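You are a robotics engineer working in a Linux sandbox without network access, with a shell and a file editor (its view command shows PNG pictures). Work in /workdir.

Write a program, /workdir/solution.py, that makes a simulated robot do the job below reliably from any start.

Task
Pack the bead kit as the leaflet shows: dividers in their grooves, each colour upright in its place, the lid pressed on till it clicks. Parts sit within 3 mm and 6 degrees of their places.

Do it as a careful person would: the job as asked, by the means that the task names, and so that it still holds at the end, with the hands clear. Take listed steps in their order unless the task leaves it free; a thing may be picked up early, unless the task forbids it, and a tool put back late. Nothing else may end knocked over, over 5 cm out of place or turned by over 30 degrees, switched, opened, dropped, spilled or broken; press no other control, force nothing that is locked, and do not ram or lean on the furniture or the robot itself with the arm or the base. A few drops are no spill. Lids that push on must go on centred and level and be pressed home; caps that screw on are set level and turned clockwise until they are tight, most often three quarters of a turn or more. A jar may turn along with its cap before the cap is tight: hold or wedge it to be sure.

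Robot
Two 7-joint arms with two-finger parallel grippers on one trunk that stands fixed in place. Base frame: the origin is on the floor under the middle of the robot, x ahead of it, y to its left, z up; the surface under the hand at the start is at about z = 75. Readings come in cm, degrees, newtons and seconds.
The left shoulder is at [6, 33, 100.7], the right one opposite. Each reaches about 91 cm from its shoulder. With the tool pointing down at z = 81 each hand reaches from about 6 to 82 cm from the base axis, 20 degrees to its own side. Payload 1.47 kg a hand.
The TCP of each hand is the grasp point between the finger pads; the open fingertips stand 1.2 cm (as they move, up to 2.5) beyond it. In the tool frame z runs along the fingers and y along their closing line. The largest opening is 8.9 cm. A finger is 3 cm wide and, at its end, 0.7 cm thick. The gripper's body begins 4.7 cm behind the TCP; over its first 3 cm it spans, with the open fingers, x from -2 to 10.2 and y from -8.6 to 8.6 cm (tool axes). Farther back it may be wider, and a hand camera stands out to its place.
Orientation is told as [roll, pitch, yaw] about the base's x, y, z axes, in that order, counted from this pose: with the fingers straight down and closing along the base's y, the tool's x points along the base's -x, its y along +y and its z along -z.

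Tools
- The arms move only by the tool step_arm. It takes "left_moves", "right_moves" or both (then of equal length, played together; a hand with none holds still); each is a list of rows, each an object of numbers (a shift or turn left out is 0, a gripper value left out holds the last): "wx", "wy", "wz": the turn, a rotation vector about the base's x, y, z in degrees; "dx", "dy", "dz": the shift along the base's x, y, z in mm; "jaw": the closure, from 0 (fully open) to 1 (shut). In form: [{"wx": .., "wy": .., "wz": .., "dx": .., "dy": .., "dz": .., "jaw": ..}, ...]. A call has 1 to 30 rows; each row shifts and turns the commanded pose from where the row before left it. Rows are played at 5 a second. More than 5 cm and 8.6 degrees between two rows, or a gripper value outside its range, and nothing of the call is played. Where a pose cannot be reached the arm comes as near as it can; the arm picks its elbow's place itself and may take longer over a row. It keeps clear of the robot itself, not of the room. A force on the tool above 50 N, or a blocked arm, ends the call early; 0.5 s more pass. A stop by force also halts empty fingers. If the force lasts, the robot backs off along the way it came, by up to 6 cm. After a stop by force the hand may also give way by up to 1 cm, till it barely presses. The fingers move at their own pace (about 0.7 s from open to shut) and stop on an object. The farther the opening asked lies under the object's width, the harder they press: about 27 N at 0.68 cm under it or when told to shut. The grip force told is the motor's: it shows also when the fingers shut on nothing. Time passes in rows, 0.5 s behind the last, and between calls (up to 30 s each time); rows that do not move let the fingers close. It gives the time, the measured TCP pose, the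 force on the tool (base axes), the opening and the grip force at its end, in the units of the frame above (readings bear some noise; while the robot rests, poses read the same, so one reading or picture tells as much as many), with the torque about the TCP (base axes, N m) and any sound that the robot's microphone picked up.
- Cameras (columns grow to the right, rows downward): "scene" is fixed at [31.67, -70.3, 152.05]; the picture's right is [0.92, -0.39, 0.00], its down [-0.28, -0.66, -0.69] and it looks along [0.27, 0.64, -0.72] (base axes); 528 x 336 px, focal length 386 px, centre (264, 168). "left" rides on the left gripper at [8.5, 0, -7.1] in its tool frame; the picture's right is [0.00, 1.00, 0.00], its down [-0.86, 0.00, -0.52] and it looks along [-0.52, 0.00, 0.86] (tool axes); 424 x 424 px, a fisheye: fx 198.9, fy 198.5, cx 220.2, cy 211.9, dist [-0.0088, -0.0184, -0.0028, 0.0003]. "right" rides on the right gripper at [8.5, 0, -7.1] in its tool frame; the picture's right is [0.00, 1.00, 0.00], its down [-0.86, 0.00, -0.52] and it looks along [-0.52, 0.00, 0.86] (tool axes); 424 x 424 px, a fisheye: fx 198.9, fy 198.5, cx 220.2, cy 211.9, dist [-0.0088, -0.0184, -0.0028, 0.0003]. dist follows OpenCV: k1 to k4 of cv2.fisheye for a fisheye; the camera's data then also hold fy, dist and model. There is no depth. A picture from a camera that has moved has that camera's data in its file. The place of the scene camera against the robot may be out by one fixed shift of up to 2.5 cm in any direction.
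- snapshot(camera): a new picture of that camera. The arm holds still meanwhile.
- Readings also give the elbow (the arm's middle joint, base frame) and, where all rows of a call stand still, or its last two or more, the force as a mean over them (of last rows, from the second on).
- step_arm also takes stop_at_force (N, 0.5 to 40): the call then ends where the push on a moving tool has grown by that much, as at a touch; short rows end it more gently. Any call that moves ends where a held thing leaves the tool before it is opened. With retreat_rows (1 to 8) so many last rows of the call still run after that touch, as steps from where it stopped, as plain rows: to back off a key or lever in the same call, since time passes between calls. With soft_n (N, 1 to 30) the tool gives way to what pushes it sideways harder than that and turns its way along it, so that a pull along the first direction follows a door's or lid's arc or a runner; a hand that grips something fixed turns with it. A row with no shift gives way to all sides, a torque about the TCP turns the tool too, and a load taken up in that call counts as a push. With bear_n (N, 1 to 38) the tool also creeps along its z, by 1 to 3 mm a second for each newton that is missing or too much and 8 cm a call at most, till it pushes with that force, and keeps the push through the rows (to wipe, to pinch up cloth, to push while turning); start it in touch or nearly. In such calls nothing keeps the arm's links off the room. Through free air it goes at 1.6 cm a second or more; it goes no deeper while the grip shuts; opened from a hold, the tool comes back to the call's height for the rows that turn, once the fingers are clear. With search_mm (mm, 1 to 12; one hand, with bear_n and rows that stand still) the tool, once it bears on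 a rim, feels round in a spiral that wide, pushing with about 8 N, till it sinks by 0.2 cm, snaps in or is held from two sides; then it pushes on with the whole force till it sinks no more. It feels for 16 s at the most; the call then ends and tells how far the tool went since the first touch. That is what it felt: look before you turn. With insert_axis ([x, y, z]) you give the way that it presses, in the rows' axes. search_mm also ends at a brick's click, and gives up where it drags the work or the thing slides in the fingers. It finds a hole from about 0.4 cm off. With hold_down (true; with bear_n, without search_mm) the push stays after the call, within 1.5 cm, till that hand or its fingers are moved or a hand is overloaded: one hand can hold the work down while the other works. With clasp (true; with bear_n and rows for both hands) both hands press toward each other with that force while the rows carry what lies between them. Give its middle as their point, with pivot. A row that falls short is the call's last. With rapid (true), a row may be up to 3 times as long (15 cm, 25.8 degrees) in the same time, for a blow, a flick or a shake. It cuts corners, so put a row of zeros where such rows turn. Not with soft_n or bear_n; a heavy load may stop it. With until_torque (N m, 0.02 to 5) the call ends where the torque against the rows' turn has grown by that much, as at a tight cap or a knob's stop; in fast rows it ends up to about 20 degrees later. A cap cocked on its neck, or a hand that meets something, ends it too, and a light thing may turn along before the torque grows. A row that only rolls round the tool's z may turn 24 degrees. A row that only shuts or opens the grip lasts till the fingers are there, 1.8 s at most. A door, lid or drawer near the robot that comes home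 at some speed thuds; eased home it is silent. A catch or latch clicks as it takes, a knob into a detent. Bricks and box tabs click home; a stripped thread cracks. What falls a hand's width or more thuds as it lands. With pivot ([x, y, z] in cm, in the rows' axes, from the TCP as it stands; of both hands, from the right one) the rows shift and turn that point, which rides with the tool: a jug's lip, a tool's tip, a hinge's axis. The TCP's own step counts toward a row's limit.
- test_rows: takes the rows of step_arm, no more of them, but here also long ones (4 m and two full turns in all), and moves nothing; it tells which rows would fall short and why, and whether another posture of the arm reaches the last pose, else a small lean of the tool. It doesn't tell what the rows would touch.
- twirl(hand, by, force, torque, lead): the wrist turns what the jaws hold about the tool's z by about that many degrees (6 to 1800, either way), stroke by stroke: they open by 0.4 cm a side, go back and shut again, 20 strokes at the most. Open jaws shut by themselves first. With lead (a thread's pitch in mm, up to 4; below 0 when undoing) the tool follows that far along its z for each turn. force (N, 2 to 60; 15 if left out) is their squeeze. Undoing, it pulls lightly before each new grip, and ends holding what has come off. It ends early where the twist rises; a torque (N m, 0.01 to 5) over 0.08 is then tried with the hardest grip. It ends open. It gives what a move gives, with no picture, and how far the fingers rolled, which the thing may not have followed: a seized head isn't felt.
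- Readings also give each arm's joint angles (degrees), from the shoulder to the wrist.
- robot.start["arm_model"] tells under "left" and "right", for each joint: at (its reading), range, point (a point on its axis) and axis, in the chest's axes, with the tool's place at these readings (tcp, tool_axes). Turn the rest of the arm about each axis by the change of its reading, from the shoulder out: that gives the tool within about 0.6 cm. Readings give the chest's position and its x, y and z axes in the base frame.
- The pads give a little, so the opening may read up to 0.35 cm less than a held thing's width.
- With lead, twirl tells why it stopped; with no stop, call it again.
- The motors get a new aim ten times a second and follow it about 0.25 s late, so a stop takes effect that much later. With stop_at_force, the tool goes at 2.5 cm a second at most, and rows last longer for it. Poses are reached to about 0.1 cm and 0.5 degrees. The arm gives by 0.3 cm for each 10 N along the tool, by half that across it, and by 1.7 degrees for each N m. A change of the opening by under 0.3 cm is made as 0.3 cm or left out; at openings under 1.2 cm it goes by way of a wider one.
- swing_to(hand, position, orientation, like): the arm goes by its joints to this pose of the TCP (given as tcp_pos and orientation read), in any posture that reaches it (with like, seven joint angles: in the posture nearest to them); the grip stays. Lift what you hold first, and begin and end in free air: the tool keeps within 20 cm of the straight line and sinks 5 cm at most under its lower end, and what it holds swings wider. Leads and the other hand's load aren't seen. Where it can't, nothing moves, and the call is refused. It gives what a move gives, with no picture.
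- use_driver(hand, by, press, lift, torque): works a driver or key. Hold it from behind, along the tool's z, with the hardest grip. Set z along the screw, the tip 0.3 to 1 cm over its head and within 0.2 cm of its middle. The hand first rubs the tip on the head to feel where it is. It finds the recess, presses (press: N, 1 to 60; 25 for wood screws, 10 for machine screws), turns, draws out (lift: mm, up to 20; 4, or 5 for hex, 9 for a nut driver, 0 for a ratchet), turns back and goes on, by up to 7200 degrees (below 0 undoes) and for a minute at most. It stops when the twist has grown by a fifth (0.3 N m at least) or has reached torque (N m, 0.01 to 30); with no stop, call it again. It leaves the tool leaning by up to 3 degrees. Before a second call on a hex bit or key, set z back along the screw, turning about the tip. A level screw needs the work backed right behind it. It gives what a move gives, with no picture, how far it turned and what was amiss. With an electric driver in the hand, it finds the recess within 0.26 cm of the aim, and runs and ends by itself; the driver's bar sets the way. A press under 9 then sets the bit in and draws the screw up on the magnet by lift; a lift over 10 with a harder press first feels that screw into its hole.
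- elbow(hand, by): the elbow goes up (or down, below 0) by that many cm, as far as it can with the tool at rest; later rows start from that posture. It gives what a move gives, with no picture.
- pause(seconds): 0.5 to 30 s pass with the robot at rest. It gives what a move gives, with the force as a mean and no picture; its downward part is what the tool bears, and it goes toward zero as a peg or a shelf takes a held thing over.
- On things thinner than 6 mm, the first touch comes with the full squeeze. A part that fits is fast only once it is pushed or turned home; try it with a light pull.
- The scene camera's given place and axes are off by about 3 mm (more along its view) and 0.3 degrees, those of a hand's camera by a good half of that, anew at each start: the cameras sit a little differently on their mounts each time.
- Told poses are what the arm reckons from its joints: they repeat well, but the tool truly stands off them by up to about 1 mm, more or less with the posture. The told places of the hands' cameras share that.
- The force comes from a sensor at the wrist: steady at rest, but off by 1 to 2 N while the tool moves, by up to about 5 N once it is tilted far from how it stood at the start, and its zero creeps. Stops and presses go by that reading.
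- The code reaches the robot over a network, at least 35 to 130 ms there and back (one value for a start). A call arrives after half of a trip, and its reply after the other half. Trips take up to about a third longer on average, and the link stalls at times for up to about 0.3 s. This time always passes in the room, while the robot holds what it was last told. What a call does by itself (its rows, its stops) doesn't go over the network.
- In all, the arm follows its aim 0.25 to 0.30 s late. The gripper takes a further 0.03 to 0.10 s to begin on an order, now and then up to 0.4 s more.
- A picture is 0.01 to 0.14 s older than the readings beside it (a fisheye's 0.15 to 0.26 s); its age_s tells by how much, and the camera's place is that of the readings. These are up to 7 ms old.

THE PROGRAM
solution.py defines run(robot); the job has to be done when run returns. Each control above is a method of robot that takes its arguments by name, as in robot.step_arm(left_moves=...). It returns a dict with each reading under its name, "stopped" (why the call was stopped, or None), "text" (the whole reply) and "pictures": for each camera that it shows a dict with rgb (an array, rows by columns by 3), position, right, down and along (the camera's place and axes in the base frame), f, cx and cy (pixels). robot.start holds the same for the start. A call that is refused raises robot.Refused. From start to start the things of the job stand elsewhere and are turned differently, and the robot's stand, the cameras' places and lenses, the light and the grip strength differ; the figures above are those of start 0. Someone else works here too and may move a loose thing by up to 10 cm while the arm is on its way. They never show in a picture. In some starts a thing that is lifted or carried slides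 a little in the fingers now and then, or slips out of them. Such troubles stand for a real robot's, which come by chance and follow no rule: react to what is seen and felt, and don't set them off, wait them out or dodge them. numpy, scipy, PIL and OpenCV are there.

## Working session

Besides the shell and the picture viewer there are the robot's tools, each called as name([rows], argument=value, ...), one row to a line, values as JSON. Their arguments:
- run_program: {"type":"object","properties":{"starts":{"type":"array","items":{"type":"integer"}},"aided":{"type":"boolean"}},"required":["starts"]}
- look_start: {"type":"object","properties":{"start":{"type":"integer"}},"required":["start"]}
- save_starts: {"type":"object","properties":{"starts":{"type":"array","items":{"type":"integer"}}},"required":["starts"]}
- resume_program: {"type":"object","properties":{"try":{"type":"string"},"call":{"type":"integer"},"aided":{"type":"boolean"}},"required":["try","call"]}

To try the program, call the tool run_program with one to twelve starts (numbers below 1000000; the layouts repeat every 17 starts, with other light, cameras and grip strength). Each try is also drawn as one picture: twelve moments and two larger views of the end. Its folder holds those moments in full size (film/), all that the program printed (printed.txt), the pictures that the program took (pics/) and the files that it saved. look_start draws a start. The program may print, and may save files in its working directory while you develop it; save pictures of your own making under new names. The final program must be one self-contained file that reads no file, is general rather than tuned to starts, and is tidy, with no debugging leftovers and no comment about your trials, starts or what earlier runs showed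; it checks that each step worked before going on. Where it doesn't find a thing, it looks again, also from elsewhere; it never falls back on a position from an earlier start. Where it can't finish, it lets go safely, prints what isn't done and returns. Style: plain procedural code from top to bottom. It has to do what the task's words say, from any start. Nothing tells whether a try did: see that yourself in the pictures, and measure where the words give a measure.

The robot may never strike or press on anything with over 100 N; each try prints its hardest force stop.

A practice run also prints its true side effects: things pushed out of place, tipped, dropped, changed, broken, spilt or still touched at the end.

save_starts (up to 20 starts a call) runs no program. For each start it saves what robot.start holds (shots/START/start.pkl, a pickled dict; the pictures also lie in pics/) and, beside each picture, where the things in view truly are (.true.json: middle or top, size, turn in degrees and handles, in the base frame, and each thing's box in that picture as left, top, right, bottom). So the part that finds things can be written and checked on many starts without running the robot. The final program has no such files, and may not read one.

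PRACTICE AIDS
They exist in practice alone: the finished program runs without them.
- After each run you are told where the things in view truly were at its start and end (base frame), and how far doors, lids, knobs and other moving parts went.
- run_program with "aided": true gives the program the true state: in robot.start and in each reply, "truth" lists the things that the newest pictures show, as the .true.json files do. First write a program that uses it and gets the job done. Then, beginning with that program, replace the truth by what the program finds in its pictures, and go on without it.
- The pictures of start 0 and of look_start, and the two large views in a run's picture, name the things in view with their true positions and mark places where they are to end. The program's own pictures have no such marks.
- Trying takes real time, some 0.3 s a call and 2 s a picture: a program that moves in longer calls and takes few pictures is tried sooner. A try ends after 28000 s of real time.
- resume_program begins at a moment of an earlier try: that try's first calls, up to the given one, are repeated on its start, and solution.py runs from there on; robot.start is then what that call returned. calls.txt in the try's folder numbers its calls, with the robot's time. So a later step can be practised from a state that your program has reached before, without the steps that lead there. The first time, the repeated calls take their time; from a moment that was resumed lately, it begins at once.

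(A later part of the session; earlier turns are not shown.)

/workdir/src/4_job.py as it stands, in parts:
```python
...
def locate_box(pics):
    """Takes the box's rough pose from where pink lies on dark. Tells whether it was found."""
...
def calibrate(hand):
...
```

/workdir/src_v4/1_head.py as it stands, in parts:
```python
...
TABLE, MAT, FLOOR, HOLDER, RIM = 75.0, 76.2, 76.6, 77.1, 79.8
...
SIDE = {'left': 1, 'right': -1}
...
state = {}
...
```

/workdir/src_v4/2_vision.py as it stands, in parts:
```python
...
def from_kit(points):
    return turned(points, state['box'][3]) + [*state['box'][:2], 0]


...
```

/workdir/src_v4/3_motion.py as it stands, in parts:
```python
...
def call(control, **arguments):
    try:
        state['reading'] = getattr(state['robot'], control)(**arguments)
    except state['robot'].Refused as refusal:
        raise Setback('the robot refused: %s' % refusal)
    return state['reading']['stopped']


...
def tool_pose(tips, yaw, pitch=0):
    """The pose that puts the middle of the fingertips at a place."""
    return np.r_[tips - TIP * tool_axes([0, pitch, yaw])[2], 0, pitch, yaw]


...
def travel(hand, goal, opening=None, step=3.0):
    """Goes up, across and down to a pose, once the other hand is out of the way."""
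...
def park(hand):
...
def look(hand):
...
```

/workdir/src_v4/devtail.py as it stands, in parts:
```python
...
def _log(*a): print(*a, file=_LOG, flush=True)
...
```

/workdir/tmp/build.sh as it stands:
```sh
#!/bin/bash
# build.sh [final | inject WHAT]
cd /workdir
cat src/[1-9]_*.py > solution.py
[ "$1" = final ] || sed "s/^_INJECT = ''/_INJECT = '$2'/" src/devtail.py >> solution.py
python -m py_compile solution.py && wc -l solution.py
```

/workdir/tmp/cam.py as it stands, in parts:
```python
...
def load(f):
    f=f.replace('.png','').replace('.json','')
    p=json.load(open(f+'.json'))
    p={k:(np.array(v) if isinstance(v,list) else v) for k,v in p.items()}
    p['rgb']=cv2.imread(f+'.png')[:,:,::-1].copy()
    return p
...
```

```bash
cd /workdir
grep "TRUTH pony" runs/037_start67/log.txt | tail -8; for s in 58 62; do echo == $s; grep -n -B7 "SETBACK in centre_in_cell\|SETBACK in stand_in_cell\|SETBACK in put_lid" runs/037_start$s/log.txt | grep -v "^--" | cut -c1-170 | grep -E "snap|fit_outline|SETBACK|>>"; grep camera_offset runs/037_start$s/log.txt; done
```

```text
     TRUTH pony bead pack [51.6, -0.1, 78.1] -36.0 0
     TRUTH pony bead pack [51.5, -5.0, 82.3] -107.0 0
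     TRUTH pony bead pack [51.5, -5.0, 78.1] -106.0 0
     TRUTH pony bead pack [51.3, -4.9, 78.1] -106.0 0
     TRUTH pony bead pack [39.7, -19.1, 77.8] -180.0 90
     TRUTH pony bead pack [39.6, -19.8, 77.7] 163.0 0
     TRUTH pony bead pack [51.4, -9.8, 82.4] 173.0 0
     TRUTH pony bead pack [51.5, -9.8, 78.1] 171.0 0
== 58
312->> stand_in_cell (right, 0)
314-  snap 34 right
316-  = fit_outline  -> ([53.96 -0.13 79.8   0.36], 0.53) 
317:!! SETBACK in stand_in_cell the box is not where it was
  = camera_offset (pic3) -> [0.24 0.08 0.22] 
  = camera_offset (pic10) -> [-0.    0.06 -0.19] 
== 62
542->> stand_in_cell (right, 4)
544-  snap 54 right
546-  = fit_outline  -> ([64.21 10.06 79.8  -0.82], 0.52) 
547:!! SETBACK in stand_in_cell the box is not where it was
620->> stand_in_cell (right, 4)
622-  snap 68 right
624-  = fit_outline  -> ([64.21 10.11 79.8  -0.86], 0.55) 
625:!! SETBACK in stand_in_cell the box is not where it was
710->> centre_in_cell (4, 0.12)
712-  snap 83 right
715-  = fit_outline  -> ([64.22  9.93 79.8  -0.84], 0.57) 
716:!! SETBACK in centre_in_cell the box is not where it was
1106-  = fit_outline  -> ([61.54  0.12 79.6   0.  ], 1.00) 
1109->> centre_in_cell (4, 0.17)
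1111-  snap 117 right
1112-  = fit_outline  -> ([64.21 10.04 79.8  -0.94], 0.59) 
1113:!! SETBACK in centre_in_cell the box is not where it was
1223-  snap 138 left
1224-  = fit_outline  -> ([46.41  9.76 77.62  0.07], 0.53) 
1227-  snap 139 left
1228-  = fit_outline  -> ([46.49  9.74 77.62  0.  ], 0.49) 
1229:!! SETBACK in put_lid the lid is not where it was
  = camera_offset (pic3) -> [-0.08 -0.07 -0.56] 
  = camera_offset (pic10) -> [0.07 0.12 0.06] 
```

```bash
cd /workdir; n=$(grep -n "does not go" runs/037_start68/log.txt | head -1 | cut -d: -f1); sed -n "$((n-38)),$((n+22))p" runs/037_start68/log.txt | cut -c1-150
```

```text
>> put_divider (4)
  = find_dividers ((pic28, pic29, pic30, pic31, pic32, pic33, pic34, pic35, pic36, pic37), 9.70) -> ([66.97 16.44 78.2  89.96], [66.82 20.34 78.2  89.
>> pick_divider ([66.82 20.34 78.2  89.96], 9.70, [ 64.09 -17.31  78.6   89.96])
  = plan_divider ([66.82 20.34 78.2 ], 179.96, [ 64.09 -17.31  78.6 ]) -> (left, -0.04, -20, -2.30) 
   333 r [66.55, -12.36, 88.0] [0.2, 0.1, -90.1] F [-0.4, 0.1, -0.2] op 0.0 ey -26.71 j3 5.0 j7 -69.2   
   336 r [57.82, -35.1, 94.0] [0.3, 0.1, -60.0] F [-0.4, 0.2, 0.1] op 0.0 ey -33.79 j3 4.8 j7 -121.8   
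   338 l [63.67, 20.28, 85.07] [0.2, -20.0, -0.3] F [0.1, 0.1, 0.2] op 1.81 ey 29.7 j3 0.4 j7 -157.0   
   340 l [63.79, 20.24, 83.18] [0.2, -20.0, -0.2] F [-0.1, 0.1, 0.2] op 1.81 ey 29.38 j3 0.0 j7 -156.0   
  snap 41 left
  = fit_outline  -> ([66.6  20.56 78.2  90.23], 1.00) 
   341 l [63.39, 20.57, 82.5] [0.2, -20.0, -0.2] F [-0.1, 0.0, 0.2] op 1.81 ey 29.48 j3 -0.2 j7 -155.9   
   342 l [63.51, 20.6, 82.12] [0.2, -20.0, 0.3] F [0.0, 0.2, 0.2] op 1.81 ey 29.31 j3 -0.6 j7 -155.1   
   343 l [63.39, 20.51, 81.74] [-0.4, -19.9, 0.5] F [0.0, -0.1, 0.2] op 1.81 ey 29.39 j3 -0.1 j7 -155.5   
   345 l [63.4, 20.54, 80.2] [-0.3, -19.9, 0.5] F [-0.2, 0.2, 0.1] op 1.81 ey 29.21 j3 -0.6 j7 -154.7   
   346 l [63.4, 20.54, 80.2] [-0.3, -19.9, 0.5] F [-0.2, 0.1, 0.2] op 0.22 ey 29.21 j3 -0.5 j7 -154.7   
   348 l [63.44, 20.5, 85.7] [-0.3, -19.9, 0.4] F [-0.4, 0.3, 0.2] op 0.22 ey 30.11 j3 2.0 j7 -156.8   
   353 l [60.73, -17.28, 85.66] [-0.4, -20.2, 0.5] F [0.0, 0.2, 0.2] op 0.22 ey 14.0 j3 0.8 j7 -123.8   
  snap 42 left
     TRUTH short divider [64.3, -17.3, 82.7] 0.0 0
  = fit_outline  -> ([63.76 -9.96 79.8   0.51], 1.00) 
  = fit_outline  -> ([ 63.9  -17.31  78.6    0.51], 0.93) 
>> feel_in (left, [ 60.68 -17.34  80.59   0.   -20.     0.51], 3.60, 0.50)
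   354 l [60.72, -17.37, 85.16] [0.2, -19.8, 0.3] F [-0.1, 0.2, 0.1] op 0.22 ey 13.81 j3 0.8 j7 -124.0   
   356 l [60.72, -17.31, 84.8] [-0.3, -20.1, 0.5] F [0.0, 0.1, 0.1] op 0.22 ey 13.92 j3 0.7 j7 -123.5   
   357 l [60.61, -17.28, 84.35] [0.3, -19.7, 0.3] F [-0.1, 0.2, 0.2] op 0.22 ey 13.7 j3 0.8 j7 -123.6   
   358 l [60.62, -17.38, 83.56] [0.3, -19.7, 0.3] F [-0.3, 0.3, 0.3] op 0.22 ey 13.6 j3 0.8 j7 -123.3  TOUCH 
>> wiggle (left, [ 60.68 -17.34  80.59   0.   -20.     0.51], 0.12)
   365 l [60.67, -17.38, 83.49] [0.3, -19.8, 0.2] F [-3.5, 0.4, 1.9] op 0.22 ey 13.6 j3 0.8 j7 -123.2   
   366 l [60.56, -17.3, 82.56] [0.4, -19.5, 0.2] F [-2.4, 0.2, -0.6] op 0.22 ey 13.5 j3 0.9 j7 -123.0  TOUCH 
>> wiggle (left, [ 60.68 -17.34  80.59   0.   -20.     0.51], 0.20)
   373 l [60.69, -17.37, 82.52] [0.2, -19.7, 0.3] F [-4.9, 0.9, 0.6] op 0.22 ey 13.5 j3 1.1 j7 -122.8   
   374 l [60.6, -17.43, 82.42] [0.3, -19.3, 0.3] F [-4.3, 0.7, -0.6] op 0.22 ey 13.51 j3 1.3 j7 -123.0  TOUCH 
>> wiggle (left, [ 60.68 -17.34  80.59   0.   -20.     0.51], 0.20)
   380 l [60.72, -17.42, 82.45] [0.4, -19.4, 0.1] F [-6.4, 0.8, 0.7] op 0.22 ey 13.52 j3 1.5 j7 -123.2   
   381 l [60.65, -17.44, 82.47] [0.4, -19.2, 0.2] F [-3.4, 1.0, 0.5] op 0.22 ey 13.52 j3 1.6 j7 -123.1  TOUCH 
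>> wiggle (left, [ 60.68 -17.34  80.59   0.   -20.     0.51], 0.30)
   387 l [60.65, -17.39, 82.06] [0.7, -19.2, 0.0] F [-7.4, 3.1, 2.8] op 0.22 ey 13.41 j3 1.7 j7 -123.1   
   388 l [60.66, -17.38, 82.05] [0.7, -19.0, -0.1] F [-3.1, 0.1, 0.3] op 0.22 ey 13.5 j3 1.9 j7 -123.3  TOUCH 
!! SETBACK in put_divider the divider does not go into its grooves
>> let_go (left)
   390 l [60.9, -17.31, 84.88] [0.6, -19.5, 0.0] F [-0.1, 0.3, 0.1] op 0.22 ey 13.81 j3 2.2 j7 -124.0   
   393 l [63.67, 20.67, 84.97] [-0.4, -20.2, 0.6] F [-0.2, 0.1, 0.4] op 0.22 ey 30.29 j3 3.5 j7 -155.3   
   395 l [63.68, 20.65, 83.16] [-0.4, -20.2, 0.7] F [-0.2, 0.0, 0.3] op 0.22 ey 30.08 j3 2.9 j7 -154.1   
>> feel_in (left, [ 63.4   20.54  80.2   -0.3  -19.9    0.5 ], 1.50, 0.40, 1.50)
   396 l [63.34, 20.51, 82.48] [-0.3, -20.2, 0.6] F [-0.3, 0.4, 0.1] op 0.22 ey 30.0 j3 2.5 j7 -153.2   
   397 l [63.46, 20.6, 82.1] [-0.3, -19.7, 0.6] F [-0.1, 0.3, 0.3] op 0.22 ey 29.99 j3 2.7 j7 -153.5   
   398 l [63.34, 20.48, 81.69] [-0.3, -19.8, 0.1] F [-0.1, 0.1, 0.1] op 0.22 ey 30.01 j3 2.8 j7 -153.7   
   400 l [63.41, 20.5, 80.2] [-0.3, -20.2, 0.2] F [-0.1, 0.2, 0.4] op 0.22 ey 29.69 j3 1.8 j7 -152.3  TOUCH 
   401 l [63.42, 20.5, 80.21] [-0.3, -20.2, 0.2] F [0.0, 0.2, 0.3] op 1.0 ey 29.69 j3 1.9 j7 -152.3   
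   403 l [63.36, 20.49, 86.08] [-0.3, -20.2, 0.2] F [-0.2, 0.2, 0.2] op 1.0 ey 30.58 j3 5.3 j7 -155.4   
>> put_divider (4)
>> divider_is_home (4)
   404 l [63.33, 20.55, 88.08] [-0.3, -20.2, 0.2] F [-0.3, 0.2, 0.3] op 1.0 ey 30.8 j3 6.2 j7 -156.5   
   406 l [57.91, 34.92, 94.0] [-0.1, 0.5, 60.3] F [-0.4, 0.0, 0.3] op 1.0 ey 33.2 j3 -3.2 j7 -122.7   
   409 r [63.67, -17.4, 86.0] [0.2, -0.1, 0.4] F [-0.2, -0.1, -0.2] op 5.51 ey -31.11 j3 17.1 j7 -158.8   
  snap 43 right
     TRUTH short divider [64.2, -2.7, 77.6] 0.0 0
  = fit_outline  -> ([64.11 -9.94 79.8  -0.18], 1.00) 
  = fit_outline  -> ([ 64.07 -17.55  78.6   89.72], 0.07) 
>> recover_divider (4)
>> survey (right, 0)
```

```bash
cd /workdir; cat tmp/lib.py; cat tmp/ds.py; cat tmp/t54.py; python -c "
import pickle
s=pickle.load(open('runs/037_start62/snaps.pkl','rb'))
p=s[3]['pic']; print({k:v for k,v in p.items() if k!='rgb'})
for i,x in enumerate(s[:24]): print(i,x['tag'],x['cam'],x['pos'],x['ori'],x['op'])
"; nproc; free -g
```

```text
import sys; sys.path.insert(0,'/workdir/tmp')
import warnings; warnings.filterwarnings('ignore')
exec(open('/workdir/src/1_head.py').read()+open('/workdir/src/2_vision.py').read())
from ds import load_run, RUNS
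from cam import save
import pickle
def P(s,offset=np.zeros(3)): return prepare(s['pic'],np.r_[s['pos'],s['ori']],s['op'],offset)
def setbox(sn):
    X,Y,_=[t for t in sn[0]['truth'] if 'long' in t['name']][0]['centre']; state['box']=np.array([X-9.5,Y,RIM,0]); return X,Y
def sheet(ims,cols,f='/workdir/tmp/a.png'):
    ims=[np.dstack([i]*3) if i.ndim==2 else i for i in ims]
    H=max(i.shape[0] for i in ims);W=max(i.shape[1] for i in ims)
    ims=[cv2.copyMakeBorder(np.uint8(i),0,H-i.shape[0],0,W-i.shape[1],0) for i in ims]
    while len(ims)%cols: ims.append(np.zeros_like(ims[0]))
    save(f,np.vstack([np.hstack(ims[i:i+cols]) for i in range(0,len(ims),cols)]))
def label(im,t):
    im=np.ascontiguousarray(im); cv2.putText(im,t,(2,12),0,0.42,(255,255,0),1); return im
def load2(d):
    """dataset with the TCP taken from the camera's place, and per-hand offsets"""
    sn=load_run(d); setbox(sn); mount={}
    for s in sn[:3]:
        if s['cam']!='scene': mount[s['cam']]=tool_axes(s['ori'])@(np.array(s['pic']['position'])-s['pos'])
    for s in sn:
        if s['cam']!='scene': s['pos']=np.array(s['pic']['position'])-mount[s['cam']]@tool_axes(s['ori'])
    off={}
    for h in SIDE:
        o=[camera_offset(P(s)) for s in sn if s['cam']==h and s['tag'] in('long over','short over') and s['op']>.1 and abs(s['ori'][1])<3]
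        o=[v for v in o if v is not None]
        off[h]=np.median(o,0) if o else None; off[h+'all']=o
    return sn,off
import glob
def load3(d):
    """new-style dataset: returns snaps, list of true rounds (start)"""
    sn=load_run(d); state['box']=[s for s in sn if s['tag']=='survey'][-1]['box'].copy()
    cast={}
    for s in sn: s['cast']=cast.setdefault(s['cam'],colour_cast(s['pic']))
    return sn
def Q(s): 
    return prepare(s['pic'],np.r_[s['pos'],s['ori']],s['op'],s['off'],s['cast'])
def true_rounds(sn):
    T={}
    for s in sn:
        for t in s['truth']:
            if 'pack' in t['name'] or 'reel' in t['name']: T[tuple(t['centre'])]=t
    return list(T.values())
SURVEYS=['/workdir/runs/'+x for x in '019_start1 012_start2 010_start3 011_start4 015_start5 019_start6 019_start7 015_start8 012_start11 019_start12 010_start13 010_start14 010_start15 010_start16'.split()]
import pickle, glob, numpy as np
def load_run(d): 
    sn=pickle.load(open(d+'/snaps.pkl','rb'))
    for i,s in enumerate(sn): s['id']='%s#%d'%(d.split('/')[-1],i)
    return sn
RUNS=sorted(glob.glob('/workdir/runs/00[67]_start*'))
import re,glob,numpy as np
A=lambda s:np.array(s.replace(',',' ').split(),float)
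seen=set(); R=[]
for d in sorted(glob.glob('/workdir/runs/0[23]*_start*')):
    n=int(d.split('start')[1])
    try: L=open(d+'/log.txt').read()
    except: continue
    m=re.findall(r'camera_offset \S+ -> \[([^\]]*)\].*?fit_outline +-> \(\[([^\]]*)\]',L,re.S)
    if n in seen or len(m)<2: continue
    seen.add(n); T=A(re.search(r'TRUTH long divider \[([^\]]*)\]',L)[1])
    c=re.search(r'find_dividers .*24.40\) -> .*\((\d\.\d\d), (\d\.\d\d)',L); c2=re.search(r'find_dividers .*9.70\) -> .*\) \(([-0-9., ]+)\)',L)
    row=np.concatenate([np.r_[A(o),A(b)[[0,1,3]]-[T[0]-9.5,T[1],0]] for o,b in m[:2]]); R.append(row)
    print('%2d X%.0f'%(n,T[0]),' '.join('%5.2f'%v for v in row[:6]),'|',' '.join('%5.2f'%v for v in row[6:]),'|',c and c.groups(),c2 and A(c2[1])[3:5])
print(np.std(R,0).round(2),np.mean(R,0).round(2))
{'position': array([52.03,  9.97, 93.37]), 'right': array([7.e-04, 1.e+00, 6.e-04]), 'down': array([ 0.8542, -0.0009,  0.5199]), 'along': array([ 5.199e-01,  2.000e-04, -8.542e-01]), 'f': 198.9, 'cx': 220.2, 'cy': 211.9, 'fy': 198.5, 'dist': array([-0.0088, -0.0184, -0.0028,  0.0003]), 'model': 'fisheye', 'age_s': 0.191, 'n': 3}
0  left [38.06, 26.28, 106.62] [0.2, 0.0, 0.0] 8.88
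1  right [38.8, -5.3, 108.89] [0.2, 0.1, -0.4] 8.88
2  left [53.07, 3.98, 100.08] [-0.1, -0.6, 0.0] 0.0
3 calibrate left [60.57, 10.01, 86.35] [0.0, -0.2, 0.0] 0.0
4 calibrate left [60.57, 10.01, 86.35] [0.0, -0.2, 0.0] 0.0
5 survey left [59.71, 13.96, 93.13] [0.1, -0.4, 15.3] 0.0
6 survey left [67.75, 29.99, 93.07] [-0.2, -0.2, 32.0] 0.0
7 survey left [53.75, 30.0, 93.03] [-0.2, -0.2, 31.5] 0.0
8 survey left [58.77, 44.98, 93.05] [0.1, -0.5, 47.7] 0.0
9 survey left [68.85, 37.94, 93.08] [0.0, -0.4, 174.5] 0.0
10 calibrate right [60.72, 9.99, 86.25] [-0.1, 0.0, -0.2] 0.0
11 calibrate right [60.72, 9.99, 86.25] [-0.1, 0.0, -0.2] 0.0
12 survey right [57.05, 4.01, 92.93] [-0.1, 0.0, 0.9] 0.0
13 survey right [65.16, -11.02, 93.0] [-0.1, 0.0, -14.4] 0.0
14 survey right [53.69, -9.78, 92.99] [0.0, -0.2, -8.9] 0.0
15 survey right [58.45, -24.85, 92.99] [0.0, -0.2, -25.9] 0.0
16 survey right [67.49, -18.49, 93.02] [-0.1, -0.2, -156.7] 0.0
17 pick_divider left [73.64, 12.69, 83.1] [0.0, 14.6, 89.3] 1.81
18 pick_divider left [63.99, 13.01, 85.32] [0.4, 15.0, 88.9] 0.24
19 divider_is_home left [63.88, 9.87, 85.94] [0.0, -0.2, 0.1] 5.48
20 pick_divider left [66.88, 28.32, 83.13] [0.0, 0.1, 0.0] 1.81
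21 pick_divider left [63.64, 17.31, 84.88] [0.1, -0.2, 0.0] 0.24
22 divider_is_home left [63.62, 17.35, 85.93] [0.0, -0.2, 0.1] 5.48
23 pick_divider left [66.75, 32.37, 83.14] [0.1, -0.1, 0.0] 1.81
2
               total        used        free      shared  buff/cache   available
Mem:               3           0           3           0           0           3
Swap:              0           0           0
```

```bash
cd /workdir; cat tmp/exp.sh; python tmp/t54.py | tail -52 | cut -c1-100
```

```text
#!/bin/bash
# exp.sh FILE [inject] : dev build whose job is FILE's experiment(robot)
cd /workdir; tmp/build.sh inject $2 >/dev/null
cat >> solution.py <<'X'
def _run(robot):
    state.clear()
    state.update(robot=robot, reading=robot.start, views={}, busy=None, held=None, taken=[], mount={}, cast={}, packed=set(), loose=[], missed=[], stale=False, lid=None)
    state['aim'] = {hand: pose_of(hand) for hand in SIDE}; state['offset'] = {hand: np.zeros(3) for hand in SIDE}
    experiment(robot)
X
cat $1 >> solution.py; python -m py_compile solution.py
30 X64 -0.03  0.11  0.17 -0.22  0.22 -0.02 | -0.21 -0.02 -0.28  9.29  0.20 -0.20 | ('0.65', '0.17') 
31 X64  0.08  0.04  0.09 -0.25  0.00  0.18 | -0.10  0.01 -0.40  9.36 -0.03 -0.16 | ('0.65', '0.18') 
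32 X68  0.18 -0.05 -0.12 -0.29 -0.26 -0.01 |  0.10 -0.04 -0.47  9.59  0.03 -0.18 | ('0.56', '0.15') 
33 X64  0.09  0.19  0.19  0.12 -0.41  0.18 |  0.37  0.03  0.08  9.72 -0.19 -0.09 | ('0.58', '0.15') 
43 X58 -0.07 -0.08 -0.09 -0.07 -0.05  0.25 | -0.01  0.01 -0.04  9.51 -0.22 -0.04 | ('0.63', '0.21') 
44 X64 -0.03  0.03  0.08 -0.51 -0.09  0.08 |  0.06  0.15 -0.26  9.29  0.16 -0.20 | ('0.57', '0.24') 
45 X74 -0.12  0.02 -0.09  0.34  0.03 -0.14 | -0.05 -0.12  0.24  9.61  0.02 -0.19 | ('0.64', '0.11') 
46 X74  0.05  0.02 -0.48  0.30 -0.08  0.32 | -0.07 -0.01  0.29  9.74 -0.29  0.02 | ('0.57', '0.17') 
53 X64 -0.10  0.04 -0.04 -0.21  0.01  0.53 | -0.06  0.21  0.12  9.43  0.09  0.02 | ('0.56', '0.17') 
57 X58 -0.14 -0.03 -0.44 -0.47 -0.39  0.12 |  0.28  0.13 -0.24  9.44  0.04 -0.47 | ('0.62', '0.13') 
18 X64 -0.05 -0.18 -0.20 -0.07 -0.14  0.14 |  0.03 -0.04 -0.25  9.37 -0.01 -0.12 | ('0.52', '0.16') 
19 X64 -0.06  0.11  0.24 -0.30  0.15  0.21 | -0.10  0.04 -0.22  9.60  0.13 -0.21 | ('0.53', '0.13') 
21 X58  0.06  0.08  0.22 -0.31 -0.11  0.30 |  0.15  0.06 -0.27  9.58 -0.20  0.08 | ('0.59', '0.19') 
22 X68  0.20  0.15 -0.08 -0.05 -0.19  0.00 |  0.05 -0.07 -0.29  9.47  0.14  0.01 | ('0.54', '0.16') 
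23 X58 -0.19 -0.13  0.14  0.05 -0.02 -0.05 |  0.02  0.03 -0.05  9.48 -0.04  0.01 | ('0.63', '0.10') 
25 X68  0.22  0.31  0.05 -0.63  0.08  0.21 |  0.11  0.10 -0.45  9.51  0.01 -0.05 | ('0.36', '0.09') 
28 X74  0.02  0.20 -0.22 -0.60 -0.26 -0.42 |  0.14  0.33 -0.25  9.42  0.08 -0.11 | ('0.55', '0.09') 
29 X74 -0.05 -0.02  0.29 -0.42 -0.13  0.07 |  0.13  0.26 -0.09  9.53 -0.09 -0.08 | ('0.67', '0.22') 
34 X74  0.28 -0.07  0.11 -0.01  0.01  0.19 |  0.12  0.18  0.20 -0.02  0.05  0.05 | ('0.60', '0.22') 
35 X64  0.15  0.03  0.12 -0.08  0.08  0.03 |  0.29  0.04 -0.30 -0.22 -0.06 -0.20 | ('0.61', '0.15') 
36 X64 -0.04  0.17  0.15  0.03 -0.03 -0.12 | -0.11  0.17 -0.13 -0.11 -0.06 -0.03 | ('0.63', '0.17') 
37 X68 -0.16 -0.01  0.26 -0.01 -0.12 -0.19 |  0.02 -0.13 -0.18 -0.07  0.04 -0.24 | ('0.62', '0.15') 
38 X58 -0.00  0.14 -0.04 -0.32  0.10 -0.49 | -0.01  0.27 -0.19  0.00 -0.11 -0.19 | ('0.41', '0.11') 
39 X68 -0.16 -0.00  0.33 -0.23  0.16 -0.21 | -0.06  0.11 -0.03 -0.09  0.06 -0.28 | ('0.51', '0.15') 
40 X58  0.21  0.02  0.11  0.04 -0.01 -0.34 |  0.17 -0.18 -0.56 -0.06  0.02 -0.38 | ('0.62', '0.11') 
41 X64 -0.01 -0.07  0.45 -0.13  0.02 -0.05 |  0.01  0.04 -0.12 -0.12 -0.12  0.24 | ('0.53', '0.19') 
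42 X68  0.15  0.13 -0.01 -0.09 -0.05  0.03 |  0.25  0.01 -0.12  0.00 -0.11 -0.09 | ('0.64', '0.18') 
47 X64  0.12 -0.08  0.49 -0.02 -0.13  0.27 |  0.18  0.14 -0.36 -0.16  0.03  0.37 | ('0.51', '0.11') 
48 X64 -0.14  0.00  0.16 -0.01  0.08 -0.39 |  0.18 -0.03 -0.31  0.03  0.07 -0.11 | ('0.54', '0.11') 
49 X68 -0.04 -0.05  0.21 -0.11 -0.02 -0.34 |  0.03 -0.10 -0.13 -0.03  0.08 -0.08 | ('0.56', '0.12') 
50 X64  0.18  0.02 -0.35 -0.06  0.12  0.07 |  0.18  0.07 -0.24 -0.03 -0.04  0.27 | ('0.61', '0.13') 
51 X74 -0.00 -0.05 -0.29 -0.15 -0.12 -0.37 | -0.02  0.17  0.03 -0.19 -0.01 -0.31 | ('0.34', '0.19') 
52 X64  0.11 -0.16  0.12 -0.16  0.13 -0.42 | -0.06  0.23 -0.09 -0.12  0.07  0.05 | ('0.51', '0.18') 
54 X68  0.06 -0.01  0.18 -0.04  0.00 -0.02 |  0.00  0.42 -0.50 -0.19 -0.13  0.22 | ('0.57', '0.22') 
55 X58  0.11 -0.19 -0.19 -0.19 -0.07 -0.26 |  0.17 -0.00 -0.08 -0.10  0.04 -0.05 | ('0.52', '0.17') 
56 X68  0.12  0.18 -0.10 -0.07  0.01 -0.16 |  0.00 -0.03 -0.02  0.00  0.04  0.25 | ('0.55', '0.10') 
58 X64  0.24  0.09  0.21  0.08 -0.11 -0.78 |  0.00  0.07 -0.20 -0.09 -0.13  0.30 | ('0.53', '0.12') 
59 X68  0.17 -0.17  0.00  0.02 -0.01 -0.30 |  0.12  0.08 -0.04 -0.15  0.00  0.08 | ('0.63', '0.16') 
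60 X58 -0.27 -0.25  0.01 -0.01  0.10  0.36 |  0.03  0.02 -0.32 -0.09 -0.09 -0.27 | ('0.60', '0.12') 
61 X64  0.12  0.13  0.12 -0.02  0.03 -0.12 | -0.11  0.03 -0.14  0.01 -0.02 -0.04 | ('0.57', '0.14') 
62 X74 -0.08 -0.06 -0.54 -0.34 -0.03  0.07 |  0.07  0.14  0.13  0.02  0.06 -1.01 | ('0.23', '0.08') 
63 X74  0.16  0.06  0.21 -0.13  0.01 -0.34 |  0.13 -0.02 -0.03 -0.03 -0.03 -0.20 | ('0.44', '0.18') 
64 X64 -0.01 -0.15 -0.35 -0.09 -0.00 -0.43 |  0.26 -0.08  0.27 -0.06  0.04  0.13 | ('0.71', '0.14') 
65 X64  0.14 -0.16 -0.34 -0.06  0.11 -0.22 |  0.04  0.05 -0.30 -0.16 -0.11 -0.02 | ('0.67', '0.20') 
66 X68  0.12  0.36 -0.03 -0.09  0.06  0.12 |  0.36  0.06 -0.12  0.12 -0.04 -0.08 | ('0.73', '0.14') 
67 X64  0.18  0.19 -0.15 -0.13  0.01 -0.10 |  0.08  0.11 -0.63 -0.14 -0.01 -0.03 | ('0.75', '0.16') 
68 X74  0.17 -0.03 -0.22 -0.20 -0.03  0.49 |  0.03  0.08 -0.08  0.02  0.03 -0.07 | ('0.72', '0.18') 
69 X64  0.09 -0.10 -0.44 -0.03  0.09 -0.12 | -0.22 -0.00 -0.09 -0.02  0.02 -0.26 | ('0.72', '0.15') 
70 X64 -0.11 -0.11  0.12 -0.24 -0.09  0.33 |  0.01  0.04 -0.30 -0.10 -0.02  0.04 | ('0.58', '0.11') 
71 X68  0.17  0.15 -0.01 -0.03  0.04 -0.03 |  0.03  0.09 -0.68 -0.21 -0.02  0.33 | ('0.70', '0.17') 
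72 X58 -0.11  0.26 -0.32 -0.04  0.02 -0.13 | -0.03  0.10 -0.21 -0.10 -0.03  0.05 | ('0.77', '0.19') 
[0.13 0.13 0.24 0.19 0.12 0.27 0.12 0.11 0.21 4.71 0.1  0.22] [ 0.04  0.02 -0.02 -0.13 -0.03 -0.04  
```

```bash
cd /workdir; cat > tmp/e6.py <<'EOF'
def experiment(robot):
    state.pop('box', None)
    pics = [look(hand) for hand in SIDE]
    for hand in SIDE: park(hand)
    for hand, x, y in (('left', 53, 4), ('right', 58, -12), ('left', 48, 20), ('right', 45, -20)):
        travel(hand, np.array([x, y, 100, 0, 0, 0.0]), opening=0)
        pics.append(look(hand))
        if locate_box(pics): break
    for hand in SIDE:
        calibrate(hand); _T['tag'] = 'multi'
        s = SIDE[hand]
        for x, y, z, yaw, pitch in ((-3,0,12,0,0),(-2.5,9,4,0,0),(-2.5,-7,4,0,0),(2.5,0,4,0,0),(0,0,4,0,-20),(0,0,4,0,20),(0,0,4,90,0),(0,0,12,90,0),(0,0,10,180,0),(1,0,4,180,0),(-2,0,6,180,0)):
            try:
                travel(hand, tool_pose(from_kit([x, s * y, RIM + z]), state['box'][3] + s * yaw, pitch), opening=0)
                call('pause', seconds=0.5); look(hand)
            except Setback as e: _log('skip', e)
    park(hand)
EOF
tmp/exp.sh tmp/e6.py
```

```text
(no output)
```

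run_program(starts=[62,58,68,25,28,38,57], aided=true)

```text
start 62: the program ran to its end; ended at 112 s after 88 calls; force stops 0; side effects: none; picture: runs/038_start62/film.png
truly, at the start (base frame, cm): long divider middle [73.5, 10.0, 77.2], turned -90.0 degrees; short divider middle [67.0, 28.5, 77.2], turned 0.0 degrees; short divider middle [67.0, 32.5, 77.2], turned 0.0 degrees; short divider middle [67.0, 36.5, 77.2], turned 0.0 degrees; short divider middle [67.0, 40.5, 77.2], turned 0.0 degrees; pony bead pack middle [75.7, -21.5, 77.7], turned 10.0 degrees; pony bead pack middle [62.2, 45.9, 77.7], turned -127.0 degrees; pony bead pack middle [50.3, -8.7, 77.7], turned 17.0 degrees; pony bead pack middle [45.7, 28.2, 77.7], turned -128.0 degrees; elastic cord reel middle [59.1, -23.5, 77.7], turned 123.0 degrees; elastic cord reel middle [57.0, 40.1, 77.7], turned 163.0 degrees; pony bead pack middle [75.8, 43.1, 77.7], turned 68.0 degrees; pony bead pack middle [62.2, -8.4, 77.7], turned 28.0 degrees; pony bead pack middle [48.4, -19.0, 77.7], turned 174.0 degrees; pony bead pack middle [75.2, -11.2, 77.7], turned 90.0 degrees; bead kit lid middle [47.4, 9.9, 78.0], turned -88.0 degrees
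truly, at the end (base frame, cm): long divider middle [73.5, 10.0, 77.2], turned -90.0 degrees; short divider middle [67.0, 28.5, 77.2], turned 0.0 degrees; short divider middle [67.0, 32.5, 77.2], turned 0.0 degrees; short divider middle [67.0, 36.5, 77.2], turned 0.0 degrees; short divider middle [67.0, 40.5, 77.2], turned 0.0 degrees; pony bead pack middle [75.7, -21.5, 77.7], turned 10.0 degrees; pony bead pack middle [62.2, 45.9, 77.7], turned -127.0 degrees; pony bead pack middle [50.3, -8.7, 77.7], turned 17.0 degrees; pony bead pack middle [45.7, 28.2, 77.7], turned -128.0 degrees; elastic cord reel middle [59.1, -23.5, 77.7], turned 123.0 degrees; elastic cord reel middle [57.0, 40.1, 77.7], turned 163.0 degrees; pony bead pack middle [75.8, 43.1, 77.7], turned 68.0 degrees; pony bead pack middle [62.2, -8.4, 77.7], turned 28.0 degrees; pony bead pack middle [48.4, -19.0, 77.7], turned 174.0 degrees; pony bead pack middle [75.2, -11.2, 77.7], turned 90.0 degrees; bead kit lid middle [47.4, 9.9, 78.0], turned -88.0 degrees
elbow 51.4 time 112 pics 22

start 58: the program ran to its end; ended at 102 s after 88 calls; force stops 0; side effects: none; picture: runs/038_start58/film.png
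truly, at the start (base frame, cm): long divider middle [63.5, 0.0, 77.2], turned -90.0 degrees; short divider middle [57.0, 18.5, 77.2], turned 0.0 degrees; short divider middle [57.0, 22.5, 77.2], turned 0.0 degrees; short divider middle [57.0, 26.5, 77.2], turned 0.0 degrees; short divider middle [57.0, 30.5, 77.2], turned 0.0 degrees; pony bead pack middle [47.3, -32.6, 77.7], turned 147.0 degrees; pony bead pack middle [39.4, 16.4, 77.7], turned 16.0 degrees; pony bead pack middle [59.4, -19.9, 77.7], turned 149.0 degrees; pony bead pack middle [36.4, 21.7, 77.7], turned -161.0 degrees; elastic cord reel middle [41.0, -27.3, 77.7], turned 66.0 degrees; elastic cord reel middle [37.5, 33.1, 77.7], turned -111.0 degrees; pony bead pack middle [70.1, 30.3, 76.6], turned -95.0 degrees; pony bead pack middle [50.7, -16.4, 77.7], turned -52.0 degrees; pony bead pack middle [61.8, -33.5, 77.7], turned -154.0 degrees; pony bead pack middle [66.3, -15.5, 77.7], turned -105.0 degrees; bead kit lid middle [40.8, 0.0, 78.0], turned -90.0 degrees
truly, at the end (base frame, cm): long divider middle [63.5, 0.0, 77.2], turned -90.0 degrees; short divider middle [57.0, 18.5, 77.2], turned 0.0 degrees; short divider middle [57.0, 22.5, 77.2], turned 0.0 degrees; short divider middle [57.0, 26.5, 77.2], turned 0.0 degrees; short divider middle [57.0, 30.5, 77.2], turned 0.0 degrees; pony bead pack middle [47.3, -32.6, 77.7], turned 147.0 degrees; pony bead pack middle [39.4, 16.4, 77.7], turned 16.0 degrees; pony bead pack middle [59.4, -19.9, 77.7], turned 149.0 degrees; pony bead pack middle [36.4, 21.7, 77.7], turned -161.0 degrees; elastic cord reel middle [41.0, -27.3, 77.7], turned 66.0 degrees; elastic cord reel middle [37.5, 33.1, 77.7], turned -111.0 degrees; pony bead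 pack middle [70.1, 30.3, 76.6], turned -95.0 degrees; pony bead pack middle [50.7, -16.4, 77.7], turned -52.0 degrees; pony bead pack middle [61.8, -33.5, 77.7], turned -154.0 degrees; pony bead pack middle [66.3, -15.5, 77.7], turned -105.0 degrees; bead kit lid middle [40.8, 0.0, 78.0], turned -90.0 degrees
elbow 33.5 time 102 pics 29

start 68: the program ran to its end; ended at 107 s after 85 calls; force stops 0; side effects: none; picture: runs/038_start68/film.png
truly, at the start (base frame, cm): long divider middle [73.5, -10.0, 77.2], turned -90.0 degrees; short divider middle [67.0, 8.5, 77.2], turned 0.0 degrees; short divider middle [67.0, 12.5, 77.2], turned 0.0 degrees; short divider middle [67.0, 16.5, 77.2], turned 0.0 degrees; short divider middle [67.0, 20.5, 77.2], turned 0.0 degrees; pony bead pack middle [50.7, -33.2, 77.7], turned 13.0 degrees; pony bead pack middle [56.4, 25.3, 77.7], turned 141.0 degrees; pony bead pack middle [73.8, -25.7, 77.7], turned 146.0 degrees; pony bead pack middle [64.9, 27.6, 76.5], turned 128.0 degrees; elastic cord reel middle [52.5, -40.6, 77.7], turned 134.0 degrees; elastic cord reel middle [56.1, 13.7, 77.7], turned -167.0 degrees; pony bead pack middle [45.9, 20.1, 77.7], turned -163.0 degrees; pony bead pack middle [48.9, -26.4, 77.7], turned -17.0 degrees; pony bead pack middle [59.4, -32.9, 77.7], turned -128.0 degrees; pony bead pack middle [71.2, -33.1, 77.7], turned -84.0 degrees; bead kit lid middle [50.8, -10.0, 78.0], turned -90.0 degrees
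truly, at the end (base frame, cm): long divider middle [73.5, -10.0, 77.2], turned -90.0 degrees; short divider middle [67.0, 8.5, 77.2], turned 0.0 degrees; short divider middle [67.0, 12.5, 77.2], turned 0.0 degrees; short divider middle [67.0, 16.5, 77.2], turned 0.0 degrees; short divider middle [67.0, 20.5, 77.2], turned 0.0 degrees; pony bead pack middle [50.7, -33.2, 77.7], turned 13.0 degrees; pony bead pack middle [56.4, 25.3, 77.7], turned 141.0 degrees; pony bead pack middle [73.8, -25.7, 77.7], turned 146.0 degrees; pony bead pack middle [64.9, 27.6, 76.5], turned 128.0 degrees; elastic cord reel middle [52.5, -40.6, 77.7], turned 134.0 degrees; elastic cord reel middle [56.1, 13.7, 77.7], turned -167.0 degrees; pony bead pack middle [45.9, 20.1, 77.7], turned -163.0 degrees; pony bead pack middle [48.9, -26.4, 77.7], turned -17.0 degrees; pony bead pack middle [59.4, -32.9, 77.7], turned -128.0 degrees; pony bead pack middle [71.2, -33.1, 77.7], turned -84.0 degrees; bead kit lid middle [50.8, -10.0, 78.0], turned -90.0 degrees
elbow 43.8 time 107 pics 22

start 25: the program ran to its end; ended at 108 s after 91 calls; force stops 0; side effects: none; picture: runs/038_start25/film.png
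truly, at the start (base frame, cm): long divider middle [68.5, 5.0, 77.2], turned -90.0 degrees; short divider middle [62.0, 23.5, 77.2], turned 0.0 degrees; short divider middle [62.0, 27.5, 77.2], turned 0.0 degrees; short divider middle [62.0, 31.5, 77.2], turned 0.0 degrees; short divider middle [62.0, 35.5, 77.2], turned 0.0 degrees; pony bead pack middle [67.4, -30.0, 77.7], turned -136.0 degrees; pony bead pack middle [58.0, 44.8, 76.6], turned 2.0 degrees; pony bead pack middle [63.8, -15.4, 77.7], turned 169.0 degrees; pony bead pack middle [49.7, 44.7, 76.6], turned 177.0 degrees; elastic cord reel middle [48.0, -19.2, 77.7], turned -93.0 degrees; elastic cord reel middle [45.9, 29.4, 77.7], turned -56.0 degrees; pony bead pack middle [35.9, 20.7, 76.6], turned 95.0 degrees; pony bead pack middle [56.5, -14.1, 77.7], turned 171.0 degrees; pony bead pack middle [59.0, -22.3, 77.7], turned -74.0 degrees; pony bead pack middle [67.3, -22.0, 77.7], turned 96.0 degrees; bead kit lid middle [45.8, 5.0, 78.0], turned -90.0 degrees
truly, at the end (base frame, cm): long divider middle [68.5, 5.0, 77.2], turned -90.0 degrees; short divider middle [62.0, 23.5, 77.2], turned 0.0 degrees; short divider middle [62.0, 27.5, 77.2], turned 0.0 degrees; short divider middle [62.0, 31.5, 77.2], turned 0.0 degrees; short divider middle [62.0, 35.5, 77.2], turned 0.0 degrees; pony bead pack middle [67.4, -30.0, 77.7], turned -136.0 degrees; pony bead pack middle [58.0, 44.8, 76.6], turned 2.0 degrees; pony bead pack middle [63.8, -15.4, 77.7], turned 169.0 degrees; pony bead pack middle [49.7, 44.7, 76.6], turned 177.0 degrees; elastic cord reel middle [48.0, -19.2, 77.7], turned -93.0 degrees; elastic cord reel middle [45.9, 29.4, 77.7], turned -56.0 degrees; pony bead pack middle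 [35.9, 20.7, 76.6], turned 95.0 degrees; pony bead pack middle [56.5, -14.1, 77.7], turned 171.0 degrees; pony bead pack middle [59.0, -22.3, 77.7], turned -74.0 degrees; pony bead pack middle [67.3, -22.0, 77.7], turned 96.0 degrees; bead kit lid middle [45.8, 5.0, 78.0], turned -90.0 degrees
elbow 48.5 time 108 pics 28

start 28: the program ran to its end; ended at 105 s after 88 calls; force stops 0; side effects: none; picture: runs/038_start28/film.png
truly, at the start (base frame, cm): long divider middle [73.5, 10.0, 77.2], turned -90.0 degrees; short divider middle [67.0, 28.5, 77.2], turned 0.0 degrees; short divider middle [67.0, 32.5, 77.2], turned 0.0 degrees; short divider middle [67.0, 36.5, 77.2], turned 0.0 degrees; short divider middle [67.0, 40.5, 77.2], turned 0.0 degrees; pony bead pack middle [75.7, -21.5, 77.7], turned 10.0 degrees; pony bead pack middle [62.2, 45.9, 77.7], turned -127.0 degrees; pony bead pack middle [50.3, -8.7, 77.7], turned 17.0 degrees; pony bead pack middle [45.7, 28.2, 77.7], turned -128.0 degrees; elastic cord reel middle [59.1, -23.5, 77.7], turned 123.0 degrees; elastic cord reel middle [57.0, 40.1, 77.7], turned 163.0 degrees; pony bead pack middle [75.8, 43.1, 77.7], turned 68.0 degrees; pony bead pack middle [62.2, -8.4, 77.7], turned 28.0 degrees; pony bead pack middle [48.4, -19.0, 77.7], turned 174.0 degrees; pony bead pack middle [75.2, -11.2, 77.7], turned 90.0 degrees; bead kit lid middle [47.4, 9.9, 78.0], turned -88.0 degrees
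truly, at the end (base frame, cm): long divider middle [73.5, 10.0, 77.2], turned -90.0 degrees; short divider middle [67.0, 28.5, 77.2], turned 0.0 degrees; short divider middle [67.0, 32.5, 77.2], turned 0.0 degrees; short divider middle [67.0, 36.5, 77.2], turned 0.0 degrees; short divider middle [67.0, 40.5, 77.2], turned 0.0 degrees; pony bead pack middle [75.7, -21.5, 77.7], turned 10.0 degrees; pony bead pack middle [62.2, 45.9, 77.7], turned -127.0 degrees; pony bead pack middle [50.3, -8.7, 77.7], turned 17.0 degrees; pony bead pack middle [45.7, 28.2, 77.7], turned -128.0 degrees; elastic cord reel middle [59.1, -23.5, 77.7], turned 123.0 degrees; elastic cord reel middle [57.0, 40.1, 77.7], turned 163.0 degrees; pony bead pack middle [75.8, 43.1, 77.7], turned 68.0 degrees; pony bead pack middle [62.2, -8.4, 77.7], turned 28.0 degrees; pony bead pack middle [48.4, -19.0, 77.7], turned 174.0 degrees; pony bead pack middle [75.2, -11.2, 77.7], turned 90.0 degrees; bead kit lid middle [47.4, 9.9, 78.0], turned -88.0 degrees
elbow 31.1 time 105 pics 22

start 38: the program ran to its end; ended at 100 s after 88 calls; force stops 0; side effects: none; picture: runs/038_start38/film.png
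truly, at the start (base frame, cm): long divider middle [58.5, -10.0, 77.2], turned -90.0 degrees; short divider middle [52.0, 8.5, 77.2], turned 0.0 degrees; short divider middle [52.0, 12.5, 77.2], turned 0.0 degrees; short divider middle [52.0, 16.5, 77.2], turned 0.0 degrees; short divider middle [52.0, 20.5, 77.2], turned 0.0 degrees; pony bead pack middle [32.6, -35.7, 77.7], turned -39.0 degrees; pony bead pack middle [47.0, 28.2, 76.5], turned -28.0 degrees; pony bead pack middle [56.3, -27.0, 77.7], turned -80.0 degrees; pony bead pack middle [43.1, 8.8, 77.7], turned 150.0 degrees; elastic cord reel middle [37.5, -41.8, 77.7], turned 15.0 degrees; elastic cord reel middle [64.8, 22.8, 76.6], turned 92.0 degrees; pony bead pack middle [36.0, 13.5, 77.7], turned 28.0 degrees; pony bead pack middle [48.0, -29.2, 77.7], turned -32.0 degrees; pony bead pack middle [40.1, -50.1, 76.6], turned -4.0 degrees; pony bead pack middle [64.1, -39.2, 76.5], turned 45.0 degrees; bead kit lid middle [35.8, -10.0, 78.0], turned -90.0 degrees
truly, at the end (base frame, cm): long divider middle [58.5, -10.0, 77.2], turned -90.0 degrees; short divider middle [52.0, 8.5, 77.2], turned 0.0 degrees; short divider middle [52.0, 12.5, 77.2], turned 0.0 degrees; short divider middle [52.0, 16.5, 77.2], turned 0.0 degrees; short divider middle [52.0, 20.5, 77.2], turned 0.0 degrees; pony bead pack middle [32.6, -35.7, 77.7], turned -39.0 degrees; pony bead pack middle [47.0, 28.2, 76.5], turned -28.0 degrees; pony bead pack middle [56.3, -27.0, 77.7], turned -80.0 degrees; pony bead pack middle [43.1, 8.8, 77.7], turned 150.0 degrees; elastic cord reel middle [37.5, -41.8, 77.7], turned 15.0 degrees; elastic cord reel middle [64.8, 22.8, 76.6], turned 92.0 degrees; pony bead pack middle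 [36.0, 13.5, 77.7], turned 28.0 degrees; pony bead pack middle [48.0, -29.2, 77.7], turned -32.0 degrees; pony bead pack middle [40.1, -50.1, 76.6], turned -4.0 degrees; pony bead pack middle [64.1, -39.2, 76.5], turned 45.0 degrees; bead kit lid middle [35.8, -10.0, 78.0], turned -90.0 degrees
elbow 40.8 time 100 pics 29

start 57: the program ran to its end; ended at 104 s after 88 calls; force stops 0; side effects: none; picture: runs/038_start57/film.png
truly, at the start (base frame, cm): long divider middle [58.5, 10.0, 77.2], turned -90.0 degrees; short divider middle [52.0, 28.5, 77.2], turned 0.0 degrees; short divider middle [52.0, 32.5, 77.2], turned 0.0 degrees; short divider middle [52.0, 36.5, 77.2], turned 0.0 degrees; short divider middle [52.0, 40.5, 77.2], turned 0.0 degrees; pony bead pack middle [44.0, -27.9, 76.5], turned -51.0 degrees; pony bead pack middle [61.1, 43.7, 77.7], turned -71.0 degrees; pony bead pack middle [50.9, -8.7, 77.7], turned -112.0 degrees; pony bead pack middle [29.7, 35.1, 77.7], turned -69.0 degrees; elastic cord reel middle [54.1, -24.7, 77.7], turned 103.0 degrees; elastic cord reel middle [42.6, 43.6, 77.7], turned 122.0 degrees; pony bead pack middle [33.3, 43.3, 77.7], turned 125.0 degrees; pony bead pack middle [41.6, -6.7, 77.7], turned -54.0 degrees; pony bead pack middle [41.8, -18.3, 77.7], turned -45.0 degrees; pony bead pack middle [60.8, -13.9, 77.7], turned -153.0 degrees; bead kit lid middle [35.8, 10.0, 78.0], turned -90.0 degrees
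truly, at the end (base frame, cm): long divider middle [58.5, 10.0, 77.2], turned -90.0 degrees; short divider middle [52.0, 28.5, 77.2], turned 0.0 degrees; short divider middle [52.0, 32.5, 77.2], turned 0.0 degrees; short divider middle [52.0, 36.5, 77.2], turned 0.0 degrees; short divider middle [52.0, 40.5, 77.2], turned 0.0 degrees; pony bead pack middle [44.0, -27.9, 76.5], turned -51.0 degrees; pony bead pack middle [61.1, 43.7, 77.7], turned -71.0 degrees; pony bead pack middle [50.9, -8.7, 77.7], turned -112.0 degrees; pony bead pack middle [29.7, 35.1, 77.7], turned -69.0 degrees; elastic cord reel middle [54.1, -24.7, 77.7], turned 103.0 degrees; elastic cord reel middle [42.6, 43.6, 77.7], turned 122.0 degrees; pony bead pack middle [33.3, 43.3, 77.7], turned 125.0 degrees; pony bead pack middle [41.6, -6.7, 77.7], turned -54.0 degrees; pony bead pack middle [41.8, -18.3, 77.7], turned -45.0 degrees; pony bead pack middle [60.8, -13.9, 77.7], turned -153.0 degrees; bead kit lid middle [35.8, 10.0, 78.0], turned -90.0 degrees
elbow 53.6 time 104 pics 29
```

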